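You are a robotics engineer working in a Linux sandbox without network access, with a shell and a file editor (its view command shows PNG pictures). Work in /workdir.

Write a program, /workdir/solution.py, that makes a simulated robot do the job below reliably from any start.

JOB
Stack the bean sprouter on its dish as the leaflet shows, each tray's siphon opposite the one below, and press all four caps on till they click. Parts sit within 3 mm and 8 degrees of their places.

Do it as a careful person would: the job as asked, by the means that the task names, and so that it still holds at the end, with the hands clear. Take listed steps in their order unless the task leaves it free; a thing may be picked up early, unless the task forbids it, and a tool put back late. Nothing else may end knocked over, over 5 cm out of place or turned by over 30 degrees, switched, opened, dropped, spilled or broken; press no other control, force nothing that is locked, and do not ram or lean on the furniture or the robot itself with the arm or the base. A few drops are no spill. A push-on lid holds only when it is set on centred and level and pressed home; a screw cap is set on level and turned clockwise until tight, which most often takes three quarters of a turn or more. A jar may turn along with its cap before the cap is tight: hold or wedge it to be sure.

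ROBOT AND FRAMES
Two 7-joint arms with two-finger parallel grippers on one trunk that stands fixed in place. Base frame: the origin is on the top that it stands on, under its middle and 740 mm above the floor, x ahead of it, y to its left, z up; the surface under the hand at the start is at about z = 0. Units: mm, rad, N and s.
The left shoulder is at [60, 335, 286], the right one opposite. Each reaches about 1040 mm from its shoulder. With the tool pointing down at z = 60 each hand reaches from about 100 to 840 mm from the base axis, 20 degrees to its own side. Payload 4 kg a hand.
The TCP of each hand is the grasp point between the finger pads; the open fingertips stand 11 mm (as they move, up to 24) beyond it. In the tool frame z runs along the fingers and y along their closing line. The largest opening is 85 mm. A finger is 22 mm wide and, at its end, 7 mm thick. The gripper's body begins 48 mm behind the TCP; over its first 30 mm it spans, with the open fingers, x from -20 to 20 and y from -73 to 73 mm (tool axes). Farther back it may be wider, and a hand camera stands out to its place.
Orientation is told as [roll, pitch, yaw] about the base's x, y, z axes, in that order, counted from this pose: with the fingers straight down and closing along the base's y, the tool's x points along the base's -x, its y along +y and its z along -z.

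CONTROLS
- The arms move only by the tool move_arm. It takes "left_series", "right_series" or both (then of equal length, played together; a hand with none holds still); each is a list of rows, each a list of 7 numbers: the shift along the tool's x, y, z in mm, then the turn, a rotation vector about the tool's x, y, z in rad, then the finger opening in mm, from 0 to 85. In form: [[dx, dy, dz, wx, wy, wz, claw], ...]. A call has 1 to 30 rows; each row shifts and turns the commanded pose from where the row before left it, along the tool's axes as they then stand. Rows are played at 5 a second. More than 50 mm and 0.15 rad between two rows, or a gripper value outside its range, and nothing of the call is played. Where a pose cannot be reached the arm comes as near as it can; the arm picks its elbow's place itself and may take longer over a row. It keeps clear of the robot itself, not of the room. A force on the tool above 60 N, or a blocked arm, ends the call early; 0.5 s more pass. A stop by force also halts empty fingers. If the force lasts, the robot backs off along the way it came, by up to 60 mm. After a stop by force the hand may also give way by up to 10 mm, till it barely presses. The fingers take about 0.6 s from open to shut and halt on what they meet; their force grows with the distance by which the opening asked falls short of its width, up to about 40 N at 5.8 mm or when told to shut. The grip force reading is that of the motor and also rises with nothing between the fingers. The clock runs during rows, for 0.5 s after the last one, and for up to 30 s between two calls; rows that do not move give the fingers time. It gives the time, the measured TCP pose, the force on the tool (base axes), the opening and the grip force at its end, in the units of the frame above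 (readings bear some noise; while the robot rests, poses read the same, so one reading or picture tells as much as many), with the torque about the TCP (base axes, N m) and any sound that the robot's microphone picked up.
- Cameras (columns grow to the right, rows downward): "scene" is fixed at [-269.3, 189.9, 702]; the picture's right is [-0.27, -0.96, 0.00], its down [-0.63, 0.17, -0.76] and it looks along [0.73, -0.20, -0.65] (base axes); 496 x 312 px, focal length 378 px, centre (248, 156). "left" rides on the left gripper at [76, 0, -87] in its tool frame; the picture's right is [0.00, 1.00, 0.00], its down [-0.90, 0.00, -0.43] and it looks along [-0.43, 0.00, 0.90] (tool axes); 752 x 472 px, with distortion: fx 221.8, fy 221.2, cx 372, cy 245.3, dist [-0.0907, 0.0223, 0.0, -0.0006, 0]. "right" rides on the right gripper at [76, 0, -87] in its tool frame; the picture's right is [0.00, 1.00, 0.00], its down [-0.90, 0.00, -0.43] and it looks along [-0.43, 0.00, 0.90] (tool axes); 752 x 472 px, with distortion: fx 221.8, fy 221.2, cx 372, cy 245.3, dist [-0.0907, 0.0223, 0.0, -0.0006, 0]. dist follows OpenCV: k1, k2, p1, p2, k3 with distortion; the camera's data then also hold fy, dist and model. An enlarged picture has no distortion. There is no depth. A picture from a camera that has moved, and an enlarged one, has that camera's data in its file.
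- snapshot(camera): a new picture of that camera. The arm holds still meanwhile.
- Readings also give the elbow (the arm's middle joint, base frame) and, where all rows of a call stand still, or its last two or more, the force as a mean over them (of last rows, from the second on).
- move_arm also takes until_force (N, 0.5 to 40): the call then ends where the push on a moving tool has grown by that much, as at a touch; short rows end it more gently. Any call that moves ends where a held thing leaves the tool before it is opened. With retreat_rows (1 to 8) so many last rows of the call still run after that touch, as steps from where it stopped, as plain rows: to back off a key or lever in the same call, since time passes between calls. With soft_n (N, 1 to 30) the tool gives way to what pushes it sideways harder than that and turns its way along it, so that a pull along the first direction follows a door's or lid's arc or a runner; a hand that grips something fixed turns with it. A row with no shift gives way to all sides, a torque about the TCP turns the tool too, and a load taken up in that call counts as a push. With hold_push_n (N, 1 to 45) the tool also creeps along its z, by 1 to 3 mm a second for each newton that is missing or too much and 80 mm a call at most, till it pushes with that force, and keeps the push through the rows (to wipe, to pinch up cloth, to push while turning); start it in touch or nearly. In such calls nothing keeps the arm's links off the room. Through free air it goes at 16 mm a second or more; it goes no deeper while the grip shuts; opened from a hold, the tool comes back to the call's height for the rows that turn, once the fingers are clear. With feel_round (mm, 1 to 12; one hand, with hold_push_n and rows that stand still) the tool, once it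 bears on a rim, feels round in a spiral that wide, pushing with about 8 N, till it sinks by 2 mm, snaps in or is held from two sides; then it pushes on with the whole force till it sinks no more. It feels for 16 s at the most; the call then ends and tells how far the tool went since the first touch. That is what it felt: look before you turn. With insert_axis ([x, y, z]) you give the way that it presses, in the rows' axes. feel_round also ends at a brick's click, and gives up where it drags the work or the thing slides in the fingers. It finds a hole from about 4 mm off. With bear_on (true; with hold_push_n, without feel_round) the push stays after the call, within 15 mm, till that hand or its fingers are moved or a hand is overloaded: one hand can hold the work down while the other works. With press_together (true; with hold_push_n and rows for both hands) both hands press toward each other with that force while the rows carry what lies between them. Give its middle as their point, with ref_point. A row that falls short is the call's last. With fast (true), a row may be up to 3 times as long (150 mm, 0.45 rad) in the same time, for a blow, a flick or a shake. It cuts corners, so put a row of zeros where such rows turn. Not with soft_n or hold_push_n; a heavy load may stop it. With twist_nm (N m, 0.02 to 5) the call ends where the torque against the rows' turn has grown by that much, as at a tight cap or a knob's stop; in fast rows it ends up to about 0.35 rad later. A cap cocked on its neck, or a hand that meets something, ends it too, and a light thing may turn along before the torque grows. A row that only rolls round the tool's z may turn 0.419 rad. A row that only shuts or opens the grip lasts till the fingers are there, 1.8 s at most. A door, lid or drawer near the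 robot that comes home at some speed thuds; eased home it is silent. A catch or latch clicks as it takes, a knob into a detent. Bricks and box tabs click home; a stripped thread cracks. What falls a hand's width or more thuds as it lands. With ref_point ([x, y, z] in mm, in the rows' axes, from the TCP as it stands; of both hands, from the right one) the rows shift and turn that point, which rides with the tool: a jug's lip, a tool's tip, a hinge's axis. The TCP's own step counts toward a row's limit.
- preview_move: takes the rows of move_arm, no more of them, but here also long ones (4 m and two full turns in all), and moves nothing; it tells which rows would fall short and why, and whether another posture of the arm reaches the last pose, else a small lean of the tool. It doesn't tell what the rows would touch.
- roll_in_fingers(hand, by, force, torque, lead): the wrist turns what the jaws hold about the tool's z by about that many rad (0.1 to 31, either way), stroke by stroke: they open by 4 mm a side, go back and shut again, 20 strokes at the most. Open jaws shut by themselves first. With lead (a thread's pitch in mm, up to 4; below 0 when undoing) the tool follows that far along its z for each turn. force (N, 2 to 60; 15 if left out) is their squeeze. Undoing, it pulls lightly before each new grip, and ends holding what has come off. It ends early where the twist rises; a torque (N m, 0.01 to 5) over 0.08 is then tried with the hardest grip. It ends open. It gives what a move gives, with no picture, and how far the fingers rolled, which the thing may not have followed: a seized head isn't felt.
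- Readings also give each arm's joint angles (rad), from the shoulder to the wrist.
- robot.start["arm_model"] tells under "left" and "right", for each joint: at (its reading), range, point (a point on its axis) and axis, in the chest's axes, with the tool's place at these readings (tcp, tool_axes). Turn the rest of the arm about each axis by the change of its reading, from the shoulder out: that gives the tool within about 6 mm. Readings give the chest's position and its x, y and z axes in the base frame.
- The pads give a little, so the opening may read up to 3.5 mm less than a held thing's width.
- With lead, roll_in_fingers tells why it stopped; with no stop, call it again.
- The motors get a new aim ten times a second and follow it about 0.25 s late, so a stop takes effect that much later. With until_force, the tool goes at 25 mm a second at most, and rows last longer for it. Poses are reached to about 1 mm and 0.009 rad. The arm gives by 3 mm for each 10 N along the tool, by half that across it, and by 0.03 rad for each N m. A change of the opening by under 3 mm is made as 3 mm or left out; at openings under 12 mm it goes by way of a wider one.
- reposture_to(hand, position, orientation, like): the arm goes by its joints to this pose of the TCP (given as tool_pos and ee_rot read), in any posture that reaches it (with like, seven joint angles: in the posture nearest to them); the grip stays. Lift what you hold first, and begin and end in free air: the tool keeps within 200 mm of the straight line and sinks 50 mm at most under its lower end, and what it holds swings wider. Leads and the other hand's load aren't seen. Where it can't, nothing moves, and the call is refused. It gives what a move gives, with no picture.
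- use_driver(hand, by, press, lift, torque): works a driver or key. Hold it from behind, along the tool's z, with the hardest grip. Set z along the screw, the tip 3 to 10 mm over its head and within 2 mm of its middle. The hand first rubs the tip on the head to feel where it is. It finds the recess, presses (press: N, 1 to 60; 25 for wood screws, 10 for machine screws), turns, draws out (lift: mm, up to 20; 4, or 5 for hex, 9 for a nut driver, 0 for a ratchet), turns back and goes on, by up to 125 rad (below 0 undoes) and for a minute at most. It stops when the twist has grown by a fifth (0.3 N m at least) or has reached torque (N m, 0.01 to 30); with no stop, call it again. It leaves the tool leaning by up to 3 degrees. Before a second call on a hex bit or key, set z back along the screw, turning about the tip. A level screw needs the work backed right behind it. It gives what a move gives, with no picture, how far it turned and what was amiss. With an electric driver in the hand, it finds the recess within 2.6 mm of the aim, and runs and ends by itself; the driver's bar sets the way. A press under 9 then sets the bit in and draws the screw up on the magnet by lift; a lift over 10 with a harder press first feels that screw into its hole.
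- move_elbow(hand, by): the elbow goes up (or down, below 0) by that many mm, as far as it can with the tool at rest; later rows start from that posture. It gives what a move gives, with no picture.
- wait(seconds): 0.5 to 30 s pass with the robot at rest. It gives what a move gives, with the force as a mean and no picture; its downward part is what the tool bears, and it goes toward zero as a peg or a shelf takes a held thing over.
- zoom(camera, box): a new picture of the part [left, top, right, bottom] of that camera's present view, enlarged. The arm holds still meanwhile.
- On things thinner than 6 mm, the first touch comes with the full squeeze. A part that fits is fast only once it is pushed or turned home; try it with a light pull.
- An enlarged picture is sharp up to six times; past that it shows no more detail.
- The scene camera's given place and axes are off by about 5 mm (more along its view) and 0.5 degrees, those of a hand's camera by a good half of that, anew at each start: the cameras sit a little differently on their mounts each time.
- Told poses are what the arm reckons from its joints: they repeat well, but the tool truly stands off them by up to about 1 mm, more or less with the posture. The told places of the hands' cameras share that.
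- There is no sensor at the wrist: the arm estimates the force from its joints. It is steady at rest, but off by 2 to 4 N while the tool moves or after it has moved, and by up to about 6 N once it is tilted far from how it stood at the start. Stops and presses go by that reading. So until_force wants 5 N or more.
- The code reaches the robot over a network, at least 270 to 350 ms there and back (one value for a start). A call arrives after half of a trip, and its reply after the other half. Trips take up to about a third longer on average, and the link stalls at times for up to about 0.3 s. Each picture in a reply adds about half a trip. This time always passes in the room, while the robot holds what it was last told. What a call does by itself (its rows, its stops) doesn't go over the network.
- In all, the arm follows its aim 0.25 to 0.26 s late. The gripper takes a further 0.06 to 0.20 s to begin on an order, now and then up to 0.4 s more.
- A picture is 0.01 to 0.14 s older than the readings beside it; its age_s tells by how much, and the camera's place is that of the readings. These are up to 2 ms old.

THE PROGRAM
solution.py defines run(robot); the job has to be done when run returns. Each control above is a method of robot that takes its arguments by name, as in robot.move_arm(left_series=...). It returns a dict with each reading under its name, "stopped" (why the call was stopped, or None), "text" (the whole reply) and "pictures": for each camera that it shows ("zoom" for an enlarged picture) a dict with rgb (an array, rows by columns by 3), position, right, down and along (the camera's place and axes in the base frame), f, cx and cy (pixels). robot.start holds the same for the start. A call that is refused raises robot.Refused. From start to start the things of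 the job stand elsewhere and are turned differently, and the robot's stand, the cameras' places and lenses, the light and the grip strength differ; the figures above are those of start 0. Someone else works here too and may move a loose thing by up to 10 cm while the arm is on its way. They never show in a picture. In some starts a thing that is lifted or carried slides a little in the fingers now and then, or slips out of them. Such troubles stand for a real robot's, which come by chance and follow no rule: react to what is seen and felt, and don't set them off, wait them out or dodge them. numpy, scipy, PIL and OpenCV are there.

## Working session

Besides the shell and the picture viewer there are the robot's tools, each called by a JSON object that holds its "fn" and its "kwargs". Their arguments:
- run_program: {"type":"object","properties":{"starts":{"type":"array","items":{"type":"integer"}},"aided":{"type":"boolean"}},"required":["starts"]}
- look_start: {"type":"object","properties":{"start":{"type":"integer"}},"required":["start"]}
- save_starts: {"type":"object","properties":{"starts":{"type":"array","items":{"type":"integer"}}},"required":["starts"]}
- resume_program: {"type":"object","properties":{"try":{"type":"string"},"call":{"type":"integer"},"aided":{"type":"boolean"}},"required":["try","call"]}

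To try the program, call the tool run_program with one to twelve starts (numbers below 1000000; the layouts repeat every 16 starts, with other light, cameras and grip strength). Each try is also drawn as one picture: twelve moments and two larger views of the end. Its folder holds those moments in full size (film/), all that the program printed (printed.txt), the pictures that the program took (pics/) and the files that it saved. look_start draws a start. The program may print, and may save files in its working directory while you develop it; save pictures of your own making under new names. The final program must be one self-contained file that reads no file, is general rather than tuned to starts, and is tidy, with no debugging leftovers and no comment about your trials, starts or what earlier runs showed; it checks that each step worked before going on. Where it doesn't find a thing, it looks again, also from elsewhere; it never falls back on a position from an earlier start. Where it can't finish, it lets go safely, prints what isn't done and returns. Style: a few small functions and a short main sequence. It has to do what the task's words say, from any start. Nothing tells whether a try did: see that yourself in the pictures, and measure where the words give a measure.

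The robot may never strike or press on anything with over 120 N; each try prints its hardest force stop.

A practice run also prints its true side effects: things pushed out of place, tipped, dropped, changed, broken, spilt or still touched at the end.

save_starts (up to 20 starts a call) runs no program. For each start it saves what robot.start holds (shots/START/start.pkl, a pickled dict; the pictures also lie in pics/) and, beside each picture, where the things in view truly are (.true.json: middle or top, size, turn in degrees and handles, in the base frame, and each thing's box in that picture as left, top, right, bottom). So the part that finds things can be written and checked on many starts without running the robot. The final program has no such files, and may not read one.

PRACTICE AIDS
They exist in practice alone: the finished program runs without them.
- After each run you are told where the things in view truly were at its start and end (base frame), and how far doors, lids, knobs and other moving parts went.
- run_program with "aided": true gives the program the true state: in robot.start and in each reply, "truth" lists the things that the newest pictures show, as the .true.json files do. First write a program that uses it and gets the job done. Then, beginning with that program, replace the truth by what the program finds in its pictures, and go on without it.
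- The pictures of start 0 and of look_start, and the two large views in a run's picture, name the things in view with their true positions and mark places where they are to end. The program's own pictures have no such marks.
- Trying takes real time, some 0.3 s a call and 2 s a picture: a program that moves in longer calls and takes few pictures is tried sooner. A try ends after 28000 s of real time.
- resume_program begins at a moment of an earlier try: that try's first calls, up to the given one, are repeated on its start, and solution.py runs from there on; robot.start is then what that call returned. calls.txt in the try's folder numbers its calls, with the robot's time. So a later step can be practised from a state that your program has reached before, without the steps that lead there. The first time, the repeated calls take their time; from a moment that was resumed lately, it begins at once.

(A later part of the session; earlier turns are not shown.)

```bash
cd /workdir; ls runs | tail -3; cut -c1-260 runs/012_start8/log.txt | sed -n 1,135p
```

```text
011_start31
012_start2
012_start8
  1 t1 move l [405.4, 216.8, 400.6] [-0.  0.  0.] j35 [-1.58  0.49] F [0.4, 1.3, 0.7] g 85.2 0.0    
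  2 t3 move r [448.6, -101.7, 399.9] [0. 0. 0.] j35 [-0.42  0.15] F [0.0, -0.5, -1.8] g 85.2 0.1    
  3 snapshot left  
  4 snapshot right  
  5 t9 repo l [430.1, 230.3, 400.1] [0.   0.   1.57] j35 [-0.04  0.  ] F [-0.1, 1.2, -0.8] g 85.2 0.0    
  6 snapshot left  
  7 t15 repo l [400.3, 269.8, 400.1] [ 0.   -0.    3.14] j35 [ 0.1  -0.01] F [2.1, -0.3, 1.0] g 85.2 0.0    
  8 snapshot left  
  9 t20 repo r [429.7, -230.3, 400.4] [ 0.    0.   -1.57] j35 [-0.07  0.01] F [0.0, -0.3, -0.6] g 85.2 0.0    
  10 snapshot right  
  11 t25 repo r [399.8, -269.7, 399.9] [-0.   -0.   -3.14] j35 [ 0.08 -0.01] F [0.2, -0.1, 0.3] g 85.2 0.0    
  12 snapshot right  
> survey 
  stock [('dish', [418.0, 63.0, 0.0]), ('green tray', [357.0, -204.0, 0.0]), ('yellow tray', [569.0, -293.0, 0.0]), ('blue tray', [568.0, 402.0, 0.0]), ('lid', [294.0, 270.0, 0.0]), ('vent cap', [442.0, 531.0, 0.0]), ('siphon cap', [507.0, 206.0, 0.0]), ('siph
> gauge left
  13 t30 repo r [449.6, -320.2, 640.6] [ 0.01  0.78 -3.14] j35 [0.01 0.05] F [-2.3, 0.3, -0.9] g 85.2 0.1    
  14 t36 repo l [417.4, 62.7, 125.7] [0. 0. 1.] j35 [-0.04  0.02] F [0.0, -0.8, 2.3] g 85.2 0.0    
  15 snapshot left  
  16 zoom left [266, 115, 484, 319] 
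  17 t42 repo l [415.3, 65.3, 125.9] [0.  0.  2.1] j35 [ 0.01 -0.01] F [-0.4, -0.4, 0.3] g 85.2 0.0    
  18 zoom left [263, 113, 481, 318] 
  19 t48 repo l [415.0, 65.6, 125.6] [-0.    0.   -2.28] j35 [ 0.03 -0.02] F [-0.1, 0.0, 0.6] g 85.2 0.0    
  20 zoom left [264, 113, 482, 318] 
  21 t54 repo l [441.3, 172.2, 206.0] [0.  0.  2.9] j35 [-0.03  0.01] F [-0.8, -0.2, 0.9] g 85.2 0.1    
  22 zoom left [383, 125, 538, 276] 
  23 t57 repo l [413.4, -51.6, 205.8] [ 0.  -0.   2.1] j35 [-0.02  0.01] F [-0.9, 0.4, 0.2] g 85.2 0.1    
  24 zoom left [261, 206, 397, 328] 
    fit dish from [415.16  65.52   0.  ] to [415.47  66.     1.77] axis [-0.14 -0.1 ] share 1.00
    fit dish from [415.16  65.52   0.  ] to [416.61  66.96   2.02] axis [ 0.09 -0.25] share 1.00
    fit dish from [415.16  65.52   0.  ] to [415.43  68.69   2.28] axis [0.53 0.18] share 1.00
    fit dish from [415.16  65.52   0.  ] to [416.54  66.88   1.53] axis [-0.57 -0.81] share 0.90
    fit dish from [415.16  65.52   0.  ] to [415.97  68.94   1.57] axis [-0.68  1.64] share 0.74
    fit_mount (5, (array([ 1.2 , -0.09,  2.56,  0.07,  0.2 , -0.49]), np.float64(0.2009675874653638)))
> gauge right
  25 t60 repo l [518.3, 119.6, 437.1] [-0.06  0.39  2.6 ] j35 [-0.01  0.02] F [-0.4, 0.6, -0.6] g 85.2 0.1    
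  26 t62 repo l [449.6, 320.2, 640.0] [-0.    0.79  3.14] j35 [0.01 0.04] F [-0.5, 1.8, -1.0] g 85.2 0.0    
  27 t65 repo r [539.1, -105.2, 403.4] [-0.26  0.29  2.78] j35 [-0.04  0.04] F [-0.6, -0.5, -0.4] g 85.2 0.0    
  28 t68 repo r [415.5, 65.5, 125.4] [0.   0.   2.48] j35 [ 0.03 -0.02] F [0.1, -0.8, 0.0] g 85.2 0.0    
  29 snapshot right  
  30 zoom right [263, 115, 481, 319] 
  31 t74 repo r [415.2, 65.4, 126.5] [-0.  -0.  -2.7] j35 [-0.01  0.  ] F [-0.3, 0.9, 0.1] g 85.2 0.0    
  32 zoom right [263, 114, 481, 318] 
  33 t81 repo r [414.8, 66.0, 125.6] [ 0.   -0.   -0.81] j35 [ 0.02 -0.02] F [0.8, -0.5, 0.1] g 85.2 0.0    
  34 zoom right [262, 114, 481, 319] 
  35 t86 repo r [311.0, 100.9, 205.8] [ 0.    0.   -1.91] j35 [ 0.01 -0.  ] F [0.2, 0.6, -0.8] g 85.2 0.1    
  36 zoom right [383, 124, 539, 276] 
  37 t90 repo r [517.3, 9.7, 205.8] [ 0.  -0.  -3.1] j35 [0. 0.] F [-0.5, 0.8, -0.6] g 85.2 0.0    
  38 zoom right [261, 206, 397, 329] 
    fit dish from [415.16  65.52   0.  ] to [416.99  65.98  -1.35] axis [0.31 0.05] share 1.00
    fit dish from [415.16  65.52   0.  ] to [417.15  68.08  -1.54] axis [0.3  0.34] share 1.00
    fit dish from [415.16  65.52   0.  ] to [413.64  68.62  -1.41] axis [-0.14  0.22] share 1.00
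    fit dish from [415.16  65.52   0.  ] to [416.72  68.62  -1.51] axis [ 0.69 -0.65] share 0.88
    fit dish from [415.16  65.52   0.  ] to [415.95  67.83  -1.99] axis [-2.    0.34] share 0.75
    fit_mount (5, (array([ 0.74,  2.1 , -0.19,  0.2 ,  0.27,  0.12]), np.float64(0.09347494213558605)))
> take green tray[ 357.05 -204.34    0.  ]
  39 t93 repo r [556.8, -156.8, 448.2] [-0.11  0.38 -3.14] j35 [0.04 0.01] F [-1.7, 0.0, 0.4] g 85.2 0.0    
  40 t96 repo r [449.6, -320.7, 640.2] [ 0.01  0.79 -3.13] j35 [0.01 0.04] F [-2.7, -0.2, -0.1] g 85.2 0.0    
  41 t99 repo l [539.6, 37.2, 426.0] [-0.01  0.4   2.61] j35 [-0.01  0.02] F [0.9, 1.0, -0.4] g 85.2 0.0    
  42 t101 repo l [356.6, -203.8, 130.8] [-0.    0.    2.09] j35 [-0.01  0.01] F [0.7, 0.0, 1.0] g 85.2 0.1    
  43 snapshot left  
  44 zoom left [269, 115, 480, 314] 
    fit green tray from [ 357.6  -208.53    0.  ] to [ 356.89 -208.31    0.  ] axis [-0. -0.] share 1.00
    find_siphon (array([ 372.11, -250.65,   24.  ]), np.float64(-70.2), np.float64(44.99))
  45 t104 move l [357.6, -208.3, 102.2] [ 0.  -0.   2.1] j35 [-0.01  0.01] F [0.0, 0.4, 0.9] g 37.7 0.2    
  46 t108 move l [357.1, -208.6, 46.1] [0.01 0.   2.09] j35 [-0.02  0.01] F [-0.3, 0.7, 0.6] g 37.7 0.0 {'until_force': 8.0}   
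  47 t110 move l [357.1, -208.3, 46.5] [0.   0.   2.09] j35 [-0.02  0.01] F [-0.2, 0.6, 0.1] g 19.7 39.8    
  48 t112 move l [357.4, -208.0, 116.1] [0.   0.   2.09] j35 [-0.02  0.02] F [-0.2, -0.1, -1.0] g 19.7 40.3    tray [357, -208, 92] y-70 t0
> stack_on left
> line_up left
  49 t115 repo l [315.1, -114.7, 156.9] [0.   0.   2.31] j35 [-0.01  0.01] F [-1.0, 0.0, -0.7] g 19.7 39.9    tray [315, -115, 133] y-58 t0
  50 t117 repo l [258.3, -1.6, 176.0] [-0.    0.    2.53] j35 [-0.01  0.01] F [1.1, -1.6, -1.2] g 19.7 40.3    tray [258, -2, 152] y-45 t0
  51 snapshot left  
  52 zoom left [111, 0, 322, 222] 
    fit dish from [417.65  68.21   0.  ] to [415.7   67.91  -0.  ] axis [0. 0.] share 0.66
  53 t120 repo l [416.2, 68.2, 115.9] [ 0.01 -0.    2.79] j35 [-0.01 -0.01] F [-1.0, -1.9, -0.4] g 19.7 39.7    tray [416, 68, 92] y-30 t0
  54 zoom left [197, 104, 549, 400] tray [415, 68, 92] y-30 t0
    fit green tray from [415.89  67.91  69.4 ] to [414.68  67.58  69.48] axis [ 0.42 -0.12] share 0.62
> lower left [416.88  68.63  75.83]
  55 t123 move l [416.8, 68.5, 97.1] [0.   0.01 2.79] j35 [-0.  0.] F [-0.1, -0.8, -1.2] g 19.7 40.4 {'until_force': 8.0}   tray [416, 68, 73] y-30 t1
  56 t126 move l [416.9, 68.0, 75.7] [0.   0.01 2.79] j35 [-0.  0.] F [-0.8, 2.5, 5.2] g 19.7 40.3 {'until_force': 8.0}   tray [417, 68, 52] y-30 t0
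  short by -0.1
  57 t128 move l [417.0, 68.1, 75.7] [0.   0.01 2.79] j35 [-0.  0.] F [0.0, 0.8, 1.1] g 31.7 0.1    
  58 t130 move l [416.7, 68.5, 123.4] [0.   0.01 2.79] j35 [-0.01  0.  ] F [-0.6, 0.3, -0.4] g 31.7 0.1    
  59 t131 move l [416.5, 68.8, 158.3] [0.   0.01 2.79] j35 [-0.01  0.  ] F [0.6, -2.2, -0.2] g 84.7 0.0    
  60 snapshot left  
  61 zoom left [268, 123, 478, 319] 
    fit green tray from [415.77  67.49  29.27] to [416.14  67.79  29.37] axis [ 0.09 -0.14] share 1.00
    find_siphon (array([454.63,  45.28,  53.25]), np.float64(-30.3), np.float64(44.58))
> take siphon cap[507.3 205.8   0. ]
  62 t135 repo l [507.4, 206.0, 115.7] [0.   0.   3.14] j35 [ 0. -0.] F [-0.2, -0.8, 0.9] g 84.7 0.0    
  63 snapshot left  
  64 zoom left [342, 204, 398, 262] 
    fit siphon cap from [504.25 207.97   0.  ] to [504.61 207.62  -0.  ] axis [ 0. -0.] share 1.00
  65 t137 move l [504.4, 207.4, 85.3] [0.   0.   3.14] j35 [0. 0.] F [0.4, 0.5, 2.2] g 36.5 0.0    
  66 t141 move l [504.9, 207.3, 30.7] [0.   0.   3.14] j35 [ 0. -0.] F [-1.1, -0.8, 1.8] g 36.5 0.0 {'until_force': 8.0}   
  67 t143 move l [505.0, 207.3, 30.8] [0.   0.   3.14] j35 [ 0. -0.] F [-1.0, -0.9, 2.0] g 17.5 40.2    cap [505, 207, 11] y0 t0
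  68 t145 move l [504.5, 207.2, 100.9] [0.   0.   3.14] j35 [0. 0.] F [0.6, 0.1, 0.1] g 17.5 39.4    cap [505, 207, 81] y0 t0
> press_on left
> line_up left
  69 t147 repo l [389.3, 330.2, 160.0] [-0.    0.   -2.96] j35 [ 0.02 -0.  ] F [0.6, 0.6, 1.5] g 17.5 39.9    cap [389, 330, 140] y0 t0
  70 t150 repo l [454.6, 45.3, 131.1] [-0.    0.    2.62] j35 [-0.    0.01] F [-0.1, -0.3, 0.2] g 17.5 40.1    cap [454, 45, 111] y0 t0
  71 snapshot left  cap [455, 45, 111] y0 t0
  72 zoom left [264, 182, 480, 369] 
    fit green tray from [416.14  67.79  29.4 ] to [416.28  67.84  29.39] axis [-0.  0.] share 0.75
    find_siphon (array([454.86,  45.44,  53.39]), np.float64(-30.1), np.float64(44.61))
  73 t153 repo l [455.3, 45.1, 110.3] [-0.   -0.    2.62] j35 [-0.01  0.01] F [0.0, -0.3, 2.1] g 17.5 39.9    cap [455, 45, 90] y0 t0
  74 zoom left [326, 237, 418, 328] cap [455, 45, 91] y0 t0
    fit siphon cap from [455.1   45.65  79.5 ] to [453.72  45.02  79.38] axis [ 0.05 -0.16] share 0.82
> lower left [456.42  45.61  71.01]
  75 t155 move l [456.0, 45.5, 93.6] [-0.   -0.    2.62] j35 [-0.01  0.01] F [0.9, 0.3, 1.2] g 17.5 39.7 {'until_force': 8.0}   cap [456, 45, 73] y0 t0
  76 t159 move l [456.1, 45.5, 72.2] [0.   0.01 2.61] j35 [-0.01  0.01] F [-0.6, -1.3, 0.8] g 17.5 39.8 {'until_force': 8.0} stopped in row 13 (left hand): the force on the tool changed by as much as was asked; the commanded pose now lies on the row's line, as
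  short by 1.2
  77 t160 move l [456.1, 45.5, 72.1] [0.   0.01 2.61] j35 [-0.01  0.01] F [-0.5, -1.3, 0.1] g 29.5 0.0    
  78 t162 move l [454.8, 45.7, 93.8] [ 0.01 -0.    2.62] j35 [-0.01  0.  ] F [1.7, -0.6, 0.6] g 29.5 0.0    
  79 t163 move l [454.8, 45.7, 93.6] [ 0.01 -0.    2.62] j35 [-0.01  0.  ] F [1.7, -0.7, 0.5] g 0.0 32.2    
  80 t166 move l [455.1, 45.9, 85.6] [-0.   -0.    2.62] j35 [-0.01  0.01] F [0.8, 0.6, 1.6] g 0.0 29.6 {'until_force': 8.0} stopped in row 6 (left hand): the force on the tool changed by as much as was asked; the commanded pose now lies on the row's line, as 
  81 t167 move l [455.2, 45.7, 85.5] [-0.    0.    2.62] j35 [-0.01  0.01] F [-0.5, 1.5, 6.8] g 0.0 30.1    
  82 t168 move l [455.2, 45.6, 85.4] [-0.    0.    2.62] j35 [-0.01  0.01] F [-2.0, 2.8, 12.4] g 0.0 30.0    
  83 t170 move l [455.2, 45.6, 85.2] [-0.    0.    2.62] j35 [-0.01  0.01] F [-3.7, 4.0, 18.3] g 0.0 29.9    cap [456, 45, 52] y0 t1
  84 t171 move l [455.5, 45.3, 85.0] [-0.    0.    2.62] j35 [-0.01  0.01] F [-5.2, 5.0, 23.6] g 0.0 30.3    
  85 t172 move l [455.1, 45.4, 84.0] [-0.   -0.    2.62] j35 [-0.01  0.01] F [-6.4, 5.0, 27.0] g 0.0 29.7   snap cap [456, 45, 51] y0 t1
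  86 t174 move l [454.7, 45.2, 121.4] [-0.    0.    2.62] j35 [-0.01  0.01] F [-0.1, 0.7, 0.7] g 0.0 32.1    cap [456, 45, 51] y0 t0
  87 t175 move l [455.3, 45.5, 155.8] [-0.    0.    2.62] j35 [-0.01  0.01] F [-0.4, -0.9, -1.2] g 85.2 0.1    
> take yellow tray[ 568.65 -293.02    0.  ]
  88 t179 repo l [450.3, 319.6, 640.0] [ 0.    0.79 -3.14] j35 [0.   0.04] F [-1.1, 1.7, -1.2] g 85.2 0.1    
  89 t182 repo r [578.2, -302.8, 401.2] [-0.    0.39 -3.13] j35 [0.01 0.02] F [-1.1, -0.4, 0.4] g 85.2 0.1    
  90 t184 repo r [568.3, -293.1, 131.0] [ 0.    0.   -3.14] j35 [0.01 0.  ] F [0.9, 0.3, 0.1] g 85.2 0.2    
  91 snapshot right  
  92 zoom right [267, 122, 476, 317] 
    fit yellow tray from [ 568.65 -293.02    0.  ] to [ 564.92 -293.21    0.01] axis [0. 0.] share 1.00
    find_siphon (array([ 566.65, -338.13,   24.01]), np.float64(-87.8), np.float64(44.95))
  93 t187 repo r [564.8, -293.2, 131.2] [ 0.    0.   -2.62] j35 [-0.02  0.01] F [1.1, 0.4, 0.8] g 85.2 0.2    
  94 snapshot right  
  95 zoom right [268, 122, 476, 317] 
    fit yellow tray from [ 564.92 -293.21    0.01] to [ 565.22 -293.      0.02] axis [0. 0.] share 1.00
```

View /workdir/runs/012_start8/film.png

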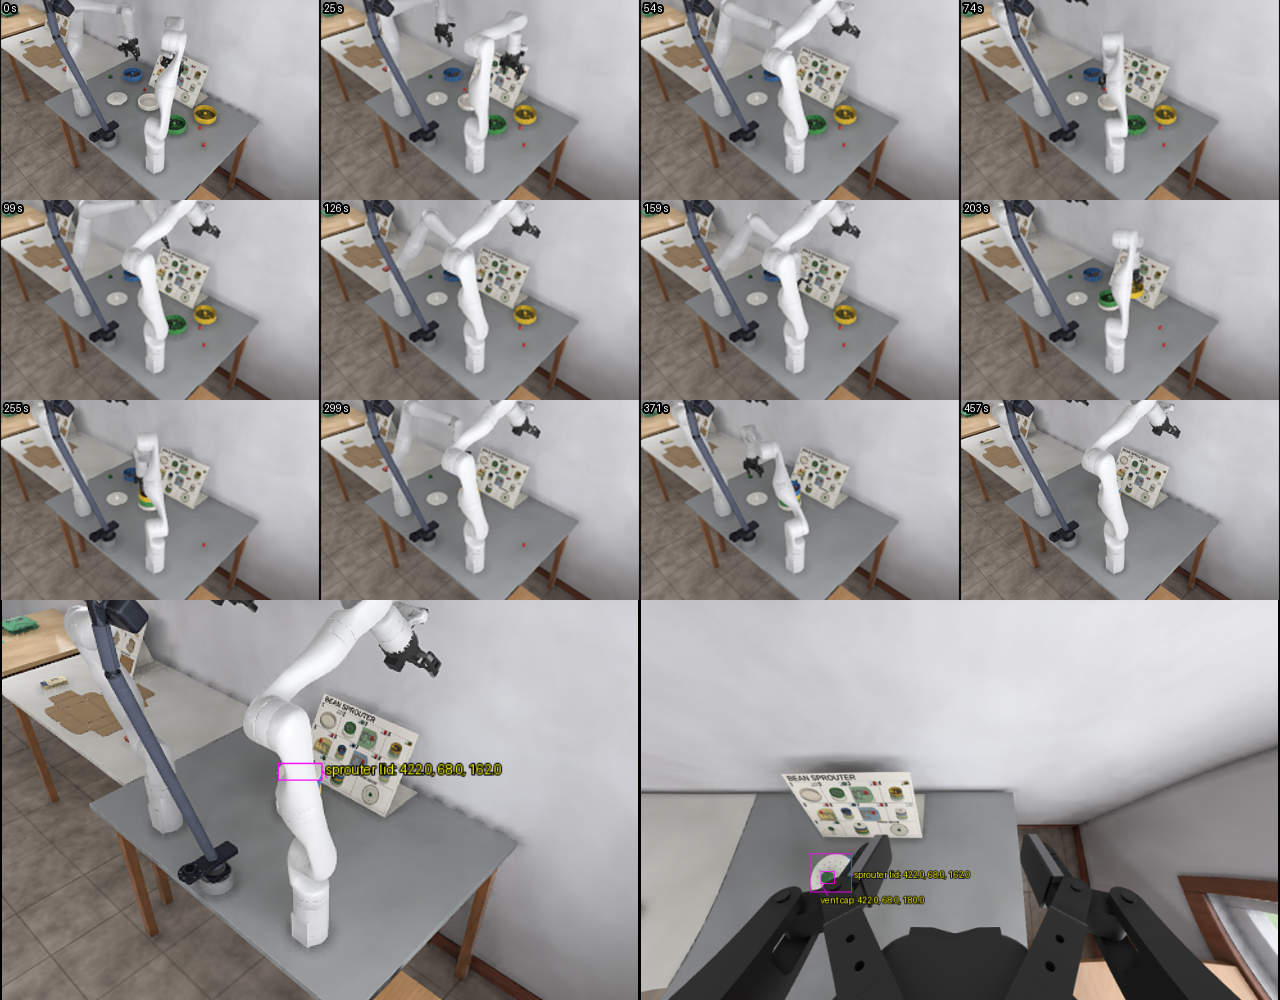

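```bash
cd /workdir; ls -la runs/012_start2 runs/012_start8 | head -30; ls -la --time-style=full-iso runs/012_start8/pics | sed -n '4p;$p'; cut -c1-330 runs/012_start8/log.txt | sed -n '136,$p' | sed -e 's/stopped in row.*as asked;.*line, as[^|]*)/STOP/' -e "s/{'until_force': 8.0}/U/" -e 's/j35 \[[^]]*\]//' | grep -v -E 'snapshot (left|right) *$|zoom (left|right) \[[0-9, ]*\] *$|repo . .*g 8[45]' | cut -c1-170
```

```text
runs/012_start2:
total 80
drwxr-xr-x  4 agent agent  4096 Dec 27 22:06 .
drwxr-xr-x 28 agent agent  4096 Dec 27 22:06 ..
drwxr-xr-x  2 agent agent  4096 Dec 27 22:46 .link
-rw-r--r--  1 agent agent  4998 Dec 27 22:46 log.txt
drwxr-xr-x  2 agent agent  4096 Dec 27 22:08 pics
-rw-r--r--  1 agent agent    49 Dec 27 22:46 printed.txt
-rw-r--r--  1 agent agent 50210 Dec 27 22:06 solution.py

runs/012_start8:
total 1460
drwxr-xr-x  4 agent agent    4096 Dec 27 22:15 .
drwxr-xr-x 28 agent agent    4096 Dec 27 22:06 ..
-rw-r--r--  1 agent agent    5022 Jan  1  1970 calls.txt
drwxr-xr-x  2 agent agent    4096 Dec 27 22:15 film
-rw-r--r--  1 agent agent 1341276 Jan  1  1970 film.png
-rw-r--r--  1 agent agent   28858 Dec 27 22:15 fits.pkl
-rw-r--r--  1 agent agent   31333 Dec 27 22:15 log.txt
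drwxr-xr-x  2 agent agent    4096 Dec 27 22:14 pics
-rw-r--r--  1 agent agent      62 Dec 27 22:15 printed.txt
-rw-r--r--  1 agent agent   50210 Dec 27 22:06 solution.py
-rw-r--r-- 1 agent agent    269 1970-01-01 00:00:00.000000000 +0000 000_left.json
-rw-r--r-- 1 agent agent 405066 1970-01-01 00:00:00.000000000 +0000 267_zoom.png
    find_siphon (array([ 566.63, -338.02,   24.02]), np.float64(-88.2), np.float64(45.05))
  96 t190 move r [565.1, -293.3, 101.5] [ 0.    0.   -2.62]  F [0.4, -0.4, 1.0] g 37.7 0.1    
  97 t194 move r [564.9, -292.9, 46.5] [ 0.    0.   -2.62]  F [-0.2, -0.4, -0.1] g 37.7 0.0 U   
  98 t196 move r [565.0, -292.8, 47.0] [ 0.    0.   -2.62]  F [-0.2, -0.5, -0.4] g 19.9 39.6    tray [565, -293, 23] y-88 t0
  99 t198 move r [565.4, -292.8, 116.8] [-0.   -0.   -2.62]  F [0.0, 0.3, -1.1] g 19.9 40.2    tray [566, -293, 92] y-88 t0
> stack_on right
> line_up right
  100 t200 repo r [388.8, -330.2, 160.5] [ 0.    0.   -2.78]  F [0.0, -0.4, -1.4] g 19.9 40.0    tray [389, -330, 136] y-97 t0
  101 t203 repo r [455.0, -98.5, 214.1] [-0.   -0.   -2.36]  F [1.4, -1.8, -0.6] g 19.9 39.7    tray [455, -98, 190] y-73 t0
    fit green tray from [416.28  67.84  29.39] to [416.67  67.28  29.39] axis [-0.  0.] share 0.85
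    find_siphon None
  104 t213 repo r [416.5, 67.2, 154.8] [0.01 0.   1.54]  F [1.8, 0.3, -0.7] g 19.9 40.1    tray [417, 66, 131] y150 t0
    fit yellow tray from [416.03  67.07 107.82] to [415.91  66.08 108.16] axis [ 0.21 -0.15] share 0.68
> lower right [417.1   68.52 114.43]
  106 t215 move r [417.8, 68.6, 136.2] [-0.    0.01  1.54]  F [-0.1, -0.7, -1.8] g 19.9 40.0 U   tray [418, 68, 112] y150 t0
  107 t218 move r [417.2, 69.1, 114.0] [0.   0.   1.54]  F [0.1, -1.2, 3.9] g 19.9 39.4 U   tray [417, 68, 90] y150 t0
  short by -0.4
  108 t220 move r [416.6, 68.3, 111.9] [0.   0.   1.54]  F [1.2, 0.1, 0.6] g 31.7 0.1    
  109 t222 move r [416.7, 68.2, 161.7] [0.   0.   1.54]  F [0.3, -0.9, -1.0] g 31.7 0.0    
  110 t224 move r [416.5, 68.2, 196.4] [0.   0.   1.54]  F [0.6, -0.5, -0.1] g 84.7 0.1    
    fit yellow tray from [416.79  68.02  67.35] to [416.95  67.78  67.04] axis [-0.03 -0.3 ] share 1.00
    find_siphon (array([378.06,  90.35,  91.13]), np.float64(149.9), np.float64(44.97))
> take siphon cap[ 464.19 -336.14    0.  ]
    fit siphon cap from [ 457.69 -335.97    0.  ] to [ 457.64 -335.3    -0.  ] axis [-0. -0.] share 1.00
  117 t232 move r [458.0, -334.9, 85.5] [-0.    0.    0.78]  F [0.3, 0.2, -0.1] g 36.0 0.1    
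  118 t236 move r [458.3, -334.8, 30.7] [0.01 0.   0.78]  F [0.8, -0.6, 0.4] g 36.0 0.0 U   
  119 t238 move r [458.2, -334.7, 30.4] [0.01 0.   0.78]  F [0.4, -0.9, 0.2] g 18.0 39.8    
  120 t240 move r [458.6, -335.0, 101.4] [0.01 0.   0.78]  F [0.2, -0.2, 0.1] g 18.0 39.7    cap [458, -335, 81] y0 t0
> press_on right
> line_up right
  121 t242 repo r [388.0, -329.2, 160.6] [ 0.   -0.    1.11]  F [1.4, -0.6, -0.1] g 18.0 39.8    cap [388, -329, 141] y0 t0
  122 t244 repo r [448.4, -135.5, 169.0] [ 0.   -0.    1.74]  F [-0.3, 0.2, -0.6] g 18.0 40.4    cap [448, -135, 149] y0 t0
  123 t247 repo r [377.2, 90.9, 168.5] [0.01 0.   2.35]  F [0.7, 0.2, -0.1] g 18.0 39.9    cap [377, 91, 149] y0 t0
    fit yellow tray from [416.95  67.78  67.79] to [416.79  67.65  67.78] axis [-0.  0.] share 0.70
    find_siphon (array([378.17,  90.05,  91.78]), np.float64(149.9), np.float64(44.65))
  126 t249 repo r [377.6, 90.6, 148.8] [0.01 0.   2.35]  F [-0.1, -0.7, 0.3] g 18.0 39.2    cap [378, 91, 129] y0 t0
    fit siphon cap from [378.15  90.   118.4 ] to [377.38  90.32 118.33] axis [0.09 0.08] share 0.72
> lower right [378.34  90.29 108.95]
  128 t251 move r [378.4, 89.9, 130.2] [0.01 0.   2.35]  F [0.5, 0.1, 0.7] g 18.0 40.0 U   cap [378, 90, 110] y0 t0
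  129 t255 move r [378.8, 90.3, 109.9] [-0.    0.    2.35]  F [-1.1, -1.5, 8.0] g 18.0 39.4 U   tray [418, 68, 90] y150 t0 | cap [379, 90, 90] y0 t0
  short by 1.0
  130 t257 move r [378.7, 90.2, 110.0] [-0.    0.    2.35]  F [0.3, 0.1, 0.9] g 30.0 0.1    
  131 t258 move r [378.2, 90.1, 128.7] [-0.    0.    2.35]  F [1.0, -0.5, -0.9] g 30.0 0.0    
  132 t260 move r [377.9, 90.1, 128.0] [0.01 0.   2.35]  F [0.6, -0.1, -0.6] g 0.0 31.8    
  133 t262 move r [378.3, 90.6, 124.0] [-0.01  0.    2.35]  F [1.0, -0.6, 4.2] g 0.0 30.1 U   
  134 t263 move r [378.3, 90.7, 123.9] [-0.01  0.    2.35]  F [-0.1, -1.9, 9.0] g 0.0 30.0    cap [379, 91, 90] y0 t0
  135 t264 move r [378.4, 90.8, 123.8] [-0.01  0.    2.35]  F [-1.2, -3.5, 14.4] g 0.0 29.6    cap [379, 91, 90] y0 t1
  136 t265 move r [378.4, 90.9, 123.7] [-0.01  0.    2.35]  F [-2.3, -4.9, 19.6] g 0.0 29.9    
  137 t267 move r [378.6, 91.1, 123.5] [-0.01  0.    2.35]  F [-2.9, -6.2, 24.3] g 0.0 30.4    cap [379, 91, 90] y0 t2
  138 t268 move r [379.1, 91.8, 122.7] [-0.01 -0.    2.35]  F [-3.8, -5.5, 28.3] g 0.0 30.4   snap dish [416, 68, 18] y0 t0 | tray [418, 69, 90] y150 t0 | cap [380, 92, 8
  139 t270 move r [378.0, 89.6, 156.4] [-0.    0.    2.35]  F [1.0, 0.2, -0.3] g 0.0 31.8    cap [379, 91, 89] y0 t0
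  140 t271 move r [378.2, 89.5, 191.1] [-0.01  0.    2.35]  F [0.5, -0.4, 0.1] g 85.2 0.0    
> take blue tray[567.85 401.87   0.  ]
    fit blue tray from [567.85 401.87   0.  ] to [565.26 403.1    0.01] axis [0. 0.] share 0.99
    find_siphon (array([574.82, 447.09,  24.01]), np.float64(77.7), np.float64(45.02))
  147 t286 move l [564.4, 402.8, 101.1] [ 0.    0.01 -2.88]  F [0.4, -0.5, 2.7] g 38.4 0.0    
  148 t290 move l [565.5, 403.4, 46.1] [-0.   -0.01 -2.88]  F [0.3, -0.6, 1.5] g 38.4 0.1 U   
  149 t292 move l [565.7, 403.4, 46.5] [-0.   -0.01 -2.88]  F [0.6, -0.6, 2.0] g 19.9 40.0    tray [566, 403, 23] y78 t0
  150 t294 move l [566.7, 403.1, 116.7] [-0.   -0.01 -2.88]  F [-0.7, -0.3, -1.2] g 19.9 40.2    tray [567, 403, 93] y78 t0
> stack_on left
> line_up left
  151 t297 repo l [389.3, 330.6, 160.3] [ 0.   -0.01  2.56]  F [1.6, 0.2, -0.5] g 19.9 40.4    tray [390, 331, 136] y29 t0
  152 t299 repo l [499.3, 255.1, 205.1] [ 0.   -0.    2.04]  F [0.7, 0.8, -0.5] g 19.9 39.6    tray [499, 255, 181] y0 t0
  153 t302 repo l [566.2, 150.6, 252.0] [ 0.   -0.    1.52]  F [1.5, -1.7, 0.4] g 19.9 39.5    tray [566, 150, 228] y-30 t0
  154 snapshot left  tray [566, 150, 229] y-30 t0
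    fit yellow tray from [416.79  67.65  67.78] to [418.71  68.25  67.77] axis [-0.  0.] share 0.86
    find_siphon None
  156 t305 repo l [418.4, 68.1, 192.8] [-0.01 -0.01  1.52]  F [1.2, 1.1, 0.9] g 19.9 40.0    tray [419, 68, 169] y-30 t0
    fit blue tray from [418.34  68.61 146.31] to [418.61  68.29 146.47] axis [-0.18 -0.3 ] share 0.68
> lower left [418.64  68.3  152.5 ]
  158 t307 move l [418.5, 68.7, 174.0] [0.   0.   1.52]  F [1.9, 0.2, 0.4] g 19.9 39.9 U   tray [419, 68, 150] y-30 t0
  159 t311 move l [418.9, 67.5, 151.6] [-0.    0.    1.52]  F [-0.8, -1.0, 4.8] g 19.9 40.0 U   tray [419, 67, 128] y-31 t0
  short by -0.9
  160 t312 move l [418.7, 67.6, 151.6] [-0.    0.    1.52]  F [1.0, -0.9, 1.9] g 31.7 0.1    
  161 t315 move l [419.0, 67.8, 199.5] [-0.    0.    1.52]  F [1.3, -0.6, 1.0] g 31.7 0.1    
  162 t317 move l [418.5, 68.1, 234.1] [-0.    0.    1.52]  F [3.6, -2.6, 1.5] g 85.2 0.1    
    fit blue tray from [418.96  67.37 105.27] to [418.98  67.1  105.32] axis [-0.2  -0.11] share 1.00
    find_siphon (array([457.64,  44.35, 129.42]), np.float64(-30.5), np.float64(44.85))
> take siphon cap[ 351.64 -435.94    0.  ]
    fit siphon cap from [ 355.54 -435.82    0.  ] to [ 355.6  -436.07   -0.  ] axis [ 0. -0.] share 1.00
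  170 t330 move r [355.4, -435.1, 86.1] [-0.    0.    2.88]  F [0.8, -0.4, 1.3] g 36.5 0.0    
  171 t333 move r [355.6, -437.1, 29.5] [ 0.01 -0.    2.88]  F [0.4, -0.2, 0.7] g 36.5 0.0 U   
  172 t335 move r [355.4, -437.1, 30.4] [ 0.01 -0.    2.88]  F [0.6, -0.4, 1.6] g 18.0 39.8    cap [355, -437, 11] y0 t0
  173 t337 move r [355.3, -437.8, 100.5] [ 0.01 -0.    2.88]  F [0.3, -0.6, -1.3] g 18.0 40.0    cap [355, -438, 81] y0 t0
> press_on right
> line_up right
  174 t340 repo r [388.8, -331.7, 159.7] [0.   0.   2.67]  F [0.6, -0.3, -0.4] g 18.0 39.6    cap [388, -332, 140] y0 t0
  175 t342 repo r [476.4, -166.1, 186.5] [0.01 0.   2.77]  F [0.1, -1.1, -0.5] g 18.0 39.9    cap [476, -166, 167] y0 t0
  176 t344 repo r [457.7, 44.0, 207.3] [ 0.01 -0.    2.88]  F [-0.4, 0.3, -0.4] g 18.0 39.7    cap [457, 44, 187] y0 t0
  177 snapshot right  cap [457, 43, 187] y0 t0
    fit blue tray from [418.98  67.1  106.17] to [418.43  66.89 106.17] axis [-0.  0.] share 0.48
    find_siphon (array([457.63,  43.93, 130.17]), np.float64(-30.4), np.float64(45.44))
  179 t346 repo r [457.2, 43.0, 186.7] [ 0.01 -0.01  2.88]  F [0.0, 0.2, 0.6] g 18.0 39.2    cap [457, 43, 167] y0 t0
    fit siphon cap from [457.3  44.  156.3] to [455.87  42.56 156.22] axis [0.19 0.03] share 0.77
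> lower right [458.86  44.35 147.35]
  181 t349 move r [459.0, 44.6, 169.7] [0.   0.   2.88]  F [0.6, 0.6, 0.0] g 18.0 39.9 U   cap [458, 45, 150] y0 t0
  182 t351 move r [458.7, 44.6, 158.3] [ 0.01 -0.    2.88]  F [-0.6, -0.8, -0.7] g 18.0 39.8 U stopped in row 10 (right hand): the force on the tool changed by as much as
  short by 11.0
  183 t355 move r [459.2, 44.3, 147.9] [0.01 0.   2.88]  F [0.1, 0.1, 0.7] g 18.0 39.8 {'hold_push_n': 12, 'feel_round': 4} stopped in row 3 (right hand): it sank and bea
  184 t356 move r [459.3, 44.4, 147.8] [0.01 0.   2.88]  F [0.2, 0.2, -0.2] g 30.0 0.0    
  185 t358 move r [458.1, 44.4, 169.9] [0.   0.   2.88]  F [1.1, -0.3, -0.4] g 30.0 0.0    
  186 t360 move r [456.9, 44.0, 169.8] [0.   0.   2.88]  F [0.9, -0.4, -0.4] g 0.0 31.3    
  187 t362 move r [458.9, 44.1, 162.1] [0.   0.   2.88]  F [-0.8, -1.5, 5.0] g 0.0 30.1 U   
  188 t363 move r [459.2, 44.3, 161.9] [0.   0.   2.88]  F [-1.8, -2.7, 10.5] g 0.0 29.4    cap [459, 45, 128] y0 t1
  189 t364 move r [459.2, 44.3, 161.7] [-0.    0.    2.88]  F [-2.0, -3.0, 12.8] g 0.0 30.5    
  190 t366 move r [458.9, 44.2, 160.9] [-0.    0.    2.88]  F [-3.0, -4.2, 18.0] g 0.0 29.5   snap tray [421, 67, 128] y-31 t0 | cap [459, 44, 127] y0 t1
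  191 t367 move r [458.4, 43.7, 200.8] [0.   0.   2.88]  F [-0.1, -0.6, -0.7] g 0.0 32.3    cap [459, 44, 127] y0 t0
  192 t369 move r [458.4, 43.6, 235.6] [-0.    0.01  2.88]  F [0.2, -0.1, 0.8] g 85.2 0.1    
> take lid[293.99 270.16   0.  ]
    fit lid from [296.85 274.04   0.  ] to [296.37 273.66   0.01] axis [0. 0.] share 0.53
  197 t376 move r [296.5, 273.2, 93.0] [ 0.   -0.   -2.88]  F [0.5, 0.4, 0.5] g 46.3 0.1    
  198 t379 move r [296.4, 273.5, 38.9] [-0.    0.01 -2.89]  F [0.3, -1.0, 0.2] g 46.3 0.1 U   
  199 t381 move r [296.4, 273.3, 38.8] [-0.    0.01 -2.89]  F [0.5, -0.8, -0.2] g 27.6 40.1    
  200 t383 move r [295.7, 273.4, 109.0] [-0.    0.01 -2.89]  F [-0.2, -0.3, -0.6] g 27.6 39.9    lid [297, 274, 89] y0 t0
> stack_on right
> line_up right
  201 t385 repo r [329.7, 212.3, 291.7] [0.   0.   3.13]  F [0.3, -0.7, -2.0] g 27.6 39.9    lid [331, 212, 272] y0 t0
  202 snapshot right  lid [331, 213, 272] y0 t0
  203 zoom right [422, 8, 619, 219] lid [331, 213, 271] y0 t0
    fit blue tray from [418.43  66.89 106.17] to [420.07  67.57 106.16] axis [-0. -0.] share 0.69
    find_siphon None
  204 t389 repo r [420.0, 66.9, 223.5] [-0.    0.01  2.87]  F [-0.5, 0.7, -0.9] g 27.6 39.7    lid [421, 66, 204] y0 t0
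  205 zoom right [195, 103, 549, 403] lid [421, 67, 204] y0 t0
    fit lid from [420.14  67.19 184.71] to [420.94  66.63 186.35] axis [ 0.38 -0.02] share 0.82
> lower right [418.88  67.85 181.71]
  206 t391 move r [418.5, 67.8, 203.2] [-0.    0.01  2.87]  F [-0.7, -0.8, -0.3] g 27.6 39.5 U   lid [420, 67, 183] y0 t0
  207 t394 move r [419.3, 68.7, 182.0] [-0.    0.01  2.87]  F [-1.9, 0.5, 5.4] g 27.6 39.7 U   lid [421, 68, 162] y0 t0
  short by 0.3
  208 t396 move r [419.3, 68.5, 182.0] [-0.    0.01  2.87]  F [-0.6, 0.5, 0.6] g 40.3 0.0    
  209 t398 move r [418.0, 68.4, 229.3] [-0.01  0.02  2.88]  F [-0.5, 0.3, -1.0] g 40.3 0.0    
  210 t400 move r [417.5, 67.7, 264.4] [-0.01  0.02  2.88]  F [-0.3, -0.4, 0.6] g 85.2 0.1    
    fit lid from [420.5   68.39 144.86] to [420.69  67.86 144.57] axis [0.34 0.03] share 1.00
> take vent cap[442.32 530.99   0.  ]
    fit vent cap from [441.49 527.83   0.  ] to [441.77 527.42  -0.  ] axis [0. 0.] share 0.98
  217 t412 move l [441.1, 527.3, 84.0] [-0.    0.   -2.62]  F [0.1, -0.7, 2.4] g 50.4 0.0    
  218 t415 move l [441.7, 527.5, 29.4] [ 0.   -0.   -2.61]  F [0.3, -1.1, 1.4] g 50.4 0.1 U   
  219 t417 move l [441.7, 527.4, 29.3] [ 0.   -0.   -2.61]  F [0.3, -1.0, 1.5] g 31.7 39.4    cap [443, 528, 9] y0 t0
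  220 t420 move l [441.1, 528.4, 98.2] [ 0.01 -0.   -2.61]  F [0.5, 0.1, 0.6] g 31.7 39.8    cap [442, 529, 78] y0 t0
> press_on left
> line_up left
  221 t422 repo l [441.5, 528.4, 160.5] [ 0.    0.   -2.61]  F [0.5, -0.8, -0.5] g 31.7 39.7    cap [442, 529, 140] y0 t0
  222 t424 repo l [500.3, 296.6, 209.2] [ 0.    0.   -3.14]  F [-0.3, -0.1, 0.7] g 31.7 40.1    cap [501, 296, 189] y0 t0
  223 t426 repo l [420.4, 67.3, 262.3] [0.   0.   2.62]  F [0.0, -0.5, 1.1] g 31.7 40.2    cap [421, 67, 242] y0 t0
    fit lid from [420.69  67.86 144.56] to [420.56  67.79 144.56] axis [ 0. -0.] share 0.74
  226 t429 repo l [420.3, 67.7, 242.0] [ 0.01 -0.    2.62]  F [0.4, -1.9, 0.6] g 31.7 39.4    cap [421, 67, 222] y0 t0
    fit vent cap from [420.31  67.63 212.7 ] to [419.82  67.   212.04] axis [0.08 0.01] share 0.77
> lower left [420.99  68.48 202.52]
  228 t432 move l [420.8, 68.6, 224.0] [ 0.   -0.    2.62]  F [0.1, -0.5, 0.0] g 31.7 40.0 U   cap [421, 68, 204] y0 t0
  229 t435 move l [421.2, 68.4, 208.5] [ 0.01 -0.    2.62]  F [0.9, 0.2, 1.0] g 31.7 40.0 U stopped in row 12 (left hand): the force on the tool changed by as much as was
  short by 6.0
  230 t438 move l [421.7, 68.5, 201.7] [0.01 0.01 2.63]  F [-0.2, -1.0, 2.5] g 31.7 40.0 {'hold_push_n': 12, 'feel_round': 4} stopped in row 3 (left hand): it sank and be
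  231 t440 move l [421.7, 68.4, 201.6] [0.01 0.01 2.63]  F [0.7, -1.3, 1.2] g 44.4 0.0    cap [422, 68, 181] y0 t0
  232 t441 move l [420.7, 67.9, 222.8] [0.   0.   2.62]  F [0.0, -0.3, 0.6] g 44.4 0.1    
  233 t443 move l [420.6, 67.9, 222.5] [0.   0.   2.62]  F [-0.1, -0.4, 0.6] g 0.0 31.8    
  234 t445 move l [420.6, 68.1, 213.6] [-0.    0.    2.62]  F [-0.6, -0.5, 7.8] g 0.0 30.1 U   
  235 t446 move l [420.6, 68.0, 213.5] [-0.    0.    2.62]  F [-2.0, 0.5, 13.8] g 0.0 29.8    
  236 t447 move l [420.6, 67.9, 213.4] [-0.01  0.    2.62]  F [-3.0, 1.2, 17.5] g 0.0 29.6    
  237 t449 move l [420.6, 67.8, 213.3] [-0.01  0.01  2.62]  F [-4.1, 2.3, 23.2] g 0.0 30.2    
  238 t450 move l [420.3, 67.9, 212.4] [-0.01  0.    2.62]  F [-5.6, 3.5, 27.5] g 0.0 29.4   snap cap [422, 68, 180] y0 t0
  239 t452 move l [420.5, 67.7, 249.8] [-0.    0.    2.62]  F [0.7, -2.0, -0.7] g 0.0 32.1    
  240 t454 move l [420.3, 68.2, 284.8] [-0.    0.    2.62]  F [-1.2, -2.9, 0.8] g 85.2 0.1    
!! The sprouter is stacked and all four caps have clicked.
> free_hands
```

```bash
cd /workdir; cat runs/012_start2/printed.txt; echo; tail -12 runs/012_start2/log.txt | cut -c1-260; ls -la runs/012_start2/.link; ls runs/012_start2/pics | tail -3; grep -h "stopped in row" runs/012_start8/log.txt | sed 's/.*stopped in row/row/' | sort | uniq | cut -c1-420
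```

```text
[47] Trouble: no hand can get at the green tray.

  46 t125 repo r [559.4, -33.1, 205.8] [ 0.   -0.    2.68] j35 [ 0.01 -0.01] F [0.4, 0.8, -1.5] g 85.1 0.2    
  47 zoom right [260, 207, 396, 329] 
    fit dish from [496.24  65.71   0.  ] to [497.59  67.39  -8.06] axis [ 0.19 -0.29] share 1.00
    fit dish from [496.24  65.71   0.  ] to [495.3   68.03  -7.82] axis [ 0.34 -0.1 ] share 1.00
    fit dish from [496.24  65.71   0.  ] to [493.94  64.65  -7.95] axis [-0.02  0.08] share 1.00
    fit dish from [496.24  65.71   0.  ] to [495.04  64.97  -8.75] axis [ 1.31 -0.27] share 0.87
    fit dish from [496.24  65.71   0.  ] to [496.21  69.54  -8.08] axis [-1.53  1.05] share 0.73
    fit_mount (5, (array([ 1.91,  3.68, -6.86, -0.02, -0.16,  0.12]), np.float64(0.12270717162516576)))
> take green tray[196.42  87.45   0.  ]
!! Trouble: no hand can get at the green tray.
> free_hands
> survey
total 400
drwxr-xr-x 2 agent agent 4096 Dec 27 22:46 .
drwxr-xr-x 4 agent agent 4096 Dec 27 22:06 ..
-rw-r--r-- 1 agent agent 4520 Jan  1  1970 answer0
-rw-r--r-- 1 agent agent 3026 Jan  1  1970 answer1
-rw-r--r-- 1 agent agent 1477 Jan  1  1970 answer10
-rw-r--r-- 1 agent agent 2900 Jan  1  1970 answer11
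-rw-r--r-- 1 agent agent 1477 Jan  1  1970 answer12
-rw-r--r-- 1 agent agent 1475 Jan  1  1970 answer13
-rw-r--r-- 1 agent agent 1477 Jan  1  1970 answer14
-rw-r--r-- 1 agent agent 2784 Jan  1  1970 answer15
-rw-r--r-- 1 agent agent 2770 Jan  1  1970 answer16
-rw-r--r-- 1 agent agent 1335 Jan  1  1970 answer17
-rw-r--r-- 1 agent agent 2770 Jan  1  1970 answer18
-rw-r--r-- 1 agent agent 2908 Jan  1  1970 answer19
-rw-r--r-- 1 agent agent 3036 Jan  1  1970 answer2
-rw-r--r-- 1 agent agent 1477 Jan  1  1970 answer20
-rw-r--r-- 1 agent agent 2766 Jan  1  1970 answer21
-rw-r--r-- 1 agent agent 2764 Jan  1  1970 answer22
-rw-r--r-- 1 agent agent 2894 Jan  1  1970 answer23
-rw-r--r-- 1 agent agent 1475 Jan  1  1970 answer24
-rw-r--r-- 1 agent agent 1555 Jan  1  1970 answer25
-rw-r--r-- 1 agent agent 2898 Jan  1  1970 answer26
-rw-r--r-- 1 agent agent 1555 Jan  1  1970 answer27
-rw-r--r-- 1 agent agent 2900 Jan  1  1970 answer28
-rw-r--r-- 1 agent agent 1555 Jan  1  1970 answer29
-rw-r--r-- 1 agent agent 1475 Jan  1  1970 answer3
-rw-r--r-- 1 agent agent 2766 Jan  1  1970 answer30
-rw-r--r-- 1 agent agent 1415 Jan  1  1970 answer31
-rw-r--r-- 1 agent agent 2922 Jan  1  1970 answer32
-rw-r--r-- 1 agent agent 1555 Jan  1  1970 answer33
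-rw-r--r-- 1 agent agent 2782 Jan  1  1970 answer34
-rw-r--r-- 1 agent agent 2782 Jan  1  1970 answer35
-rw-r--r-- 1 agent agent 2928 Jan  1  1970 answer36
-rw-r--r-- 1 agent agent 2916 Jan  1  1970 answer37
-rw-r--r-- 1 agent agent 1477 Jan  1  1970 answer38
-rw-r--r-- 1 agent agent 1555 Jan  1  1970 answer39
-rw-r--r-- 1 agent agent 1477 Jan  1  1970 answer4
-rw-r--r-- 1 agent agent 2910 Jan  1  1970 answer40
-rw-r--r-- 1 agent agent 1555 Jan  1  1970 answer41
-rw-r--r-- 1 agent agent 2912 Jan  1  1970 answer42
-rw-r--r-- 1 agent agent 1555 Jan  1  1970 answer43
-rw-r--r-- 1 agent agent 2912 Jan  1  1970 answer44
-rw-r--r-- 1 agent agent 1555 Jan  1  1970 answer45
-rw-r--r-- 1 agent agent 2910 Jan  1  1970 answer46
-rw-r--r-- 1 agent agent 1555 Jan  1  1970 answer47
-rw-r--r-- 1 agent agent 2898 Jan  1  1970 answer5
-rw-r--r-- 1 agent agent 1475 Jan  1  1970 answer6
-rw-r--r-- 1 agent agent 2900 Jan  1  1970 answer7
-rw-r--r-- 1 agent agent 1475 Jan  1  1970 answer8
-rw-r--r-- 1 agent agent 2908 Jan  1  1970 answer9
-rw-r--r-- 1 agent agent  356 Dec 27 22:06 call1
-rw-r--r-- 1 agent agent   64 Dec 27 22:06 call10
-rw-r--r-- 1 agent agent  291 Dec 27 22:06 call11
-rw-r--r-- 1 agent agent   64 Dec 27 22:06 call12
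-rw-r--r-- 1 agent agent   63 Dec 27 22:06 call13
-rw-r--r-- 1 agent agent   64 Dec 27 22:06 call14
-rw-r--r-- 1 agent agent  322 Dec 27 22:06 call15
-rw-r--r-- 1 agent agent  290 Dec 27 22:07 call16
-rw-r--r-- 1 agent agent   63 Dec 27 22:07 call17
-rw-r--r-- 1 agent agent  320 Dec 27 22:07 call18
-rw-r--r-- 1 agent agent  289 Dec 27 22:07 call19
-rw-r--r-- 1 agent agent  279 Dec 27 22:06 call2
-rw-r--r-- 1 agent agent   64 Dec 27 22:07 call20
-rw-r--r-- 1 agent agent  322 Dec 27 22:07 call21
-rw-r--r-- 1 agent agent  352 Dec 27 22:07 call22
-rw-r--r-- 1 agent agent  294 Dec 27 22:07 call23
-rw-r--r-- 1 agent agent   63 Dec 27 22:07 call24
-rw-r--r-- 1 agent agent   88 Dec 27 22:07 call25
-rw-r--r-- 1 agent agent  306 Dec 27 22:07 call26
-rw-r--r-- 1 agent agent   88 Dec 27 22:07 call27
-rw-r--r-- 1 agent agent  311 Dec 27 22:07 call28
-rw-r--r-- 1 agent agent   88 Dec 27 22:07 call29
-rw-r--r-- 1 agent agent   63 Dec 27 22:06 call3
-rw-r--r-- 1 agent agent  314 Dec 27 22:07 call30
-rw-r--r-- 1 agent agent   88 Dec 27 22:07 call31
-rw-r--r-- 1 agent agent  307 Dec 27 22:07 call32
-rw-r--r-- 1 agent agent   88 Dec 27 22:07 call33
-rw-r--r-- 1 agent agent  353 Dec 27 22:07 call34
-rw-r--r-- 1 agent agent  320 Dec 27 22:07 call35
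-rw-r--r-- 1 agent agent  355 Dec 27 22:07 call36
-rw-r--r-- 1 agent agent  296 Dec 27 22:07 call37
-rw-r--r-- 1 agent agent   64 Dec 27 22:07 call38
-rw-r--r-- 1 agent agent   89 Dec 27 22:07 call39
-rw-r--r-- 1 agent agent   64 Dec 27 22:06 call4
-rw-r--r-- 1 agent agent  298 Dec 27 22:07 call40
-rw-r--r-- 1 agent agent   89 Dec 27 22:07 call41
-rw-r--r-- 1 agent agent  324 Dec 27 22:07 call42
-rw-r--r-- 1 agent agent   89 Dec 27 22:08 call43
-rw-r--r-- 1 agent agent  326 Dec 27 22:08 call44
-rw-r--r-- 1 agent agent   89 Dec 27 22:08 call45
-rw-r--r-- 1 agent agent  326 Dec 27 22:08 call46
-rw-r--r-- 1 agent agent   89 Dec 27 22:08 call47
-rw-r--r-- 1 agent agent  355 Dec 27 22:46 call48
-rw-r--r-- 1 agent agent  286 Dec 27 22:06 call5
-rw-r--r-- 1 agent agent   63 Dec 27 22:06 call6
-rw-r--r-- 1 agent agent  290 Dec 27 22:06 call7
-rw-r--r-- 1 agent agent   63 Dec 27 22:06 call8
-rw-r--r-- 1 agent agent  290 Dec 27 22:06 call9
-rw-r--r-- 1 agent agent    5 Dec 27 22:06 pid
-rw-r--r-- 1 agent agent    0 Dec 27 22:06 up
062_zoom.png
065_zoom.json
065_zoom.png
row 10 (right hand): the force on the tool changed by as much as was asked; the commanded pose now lies on the row's line, as far along as the tool got  tray [419, 67, 128] y-30 t0 | cap [458, 45, 138] y0 t0
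row 12 (left hand): the force on the tool changed by as much as was asked; the commanded pose now lies on the row's line, as far along as the tool got  cap [422, 68, 188] y0 t0
row 13 (left hand): the force on the tool changed by as much as was asked; the commanded pose now lies on the row's line, as far along as the tool got  cap [456, 45, 52] y0 t0
row 3 (left hand): it sank and bears again, or is held from two sides; the commanded pose is now the measured one  tray [421, 68, 128] y-31 t0 | lid [422, 68, 162] y0 t0 | cap [459, 45, 127] y0 t0 | cap [422, 68, 182] y0 t1
row 3 (right hand): it sank and bears again, or is held from two sides; the commanded pose is now the measured one  tray [419, 68, 90] y150 t0 | tray [420, 67, 128] y-31 t0 | cap [459, 44, 128] y0 t0
row 6 (left hand): the force on the tool changed by as much as was asked; the commanded pose now lies on the row's line, as far along as the tool got  
```

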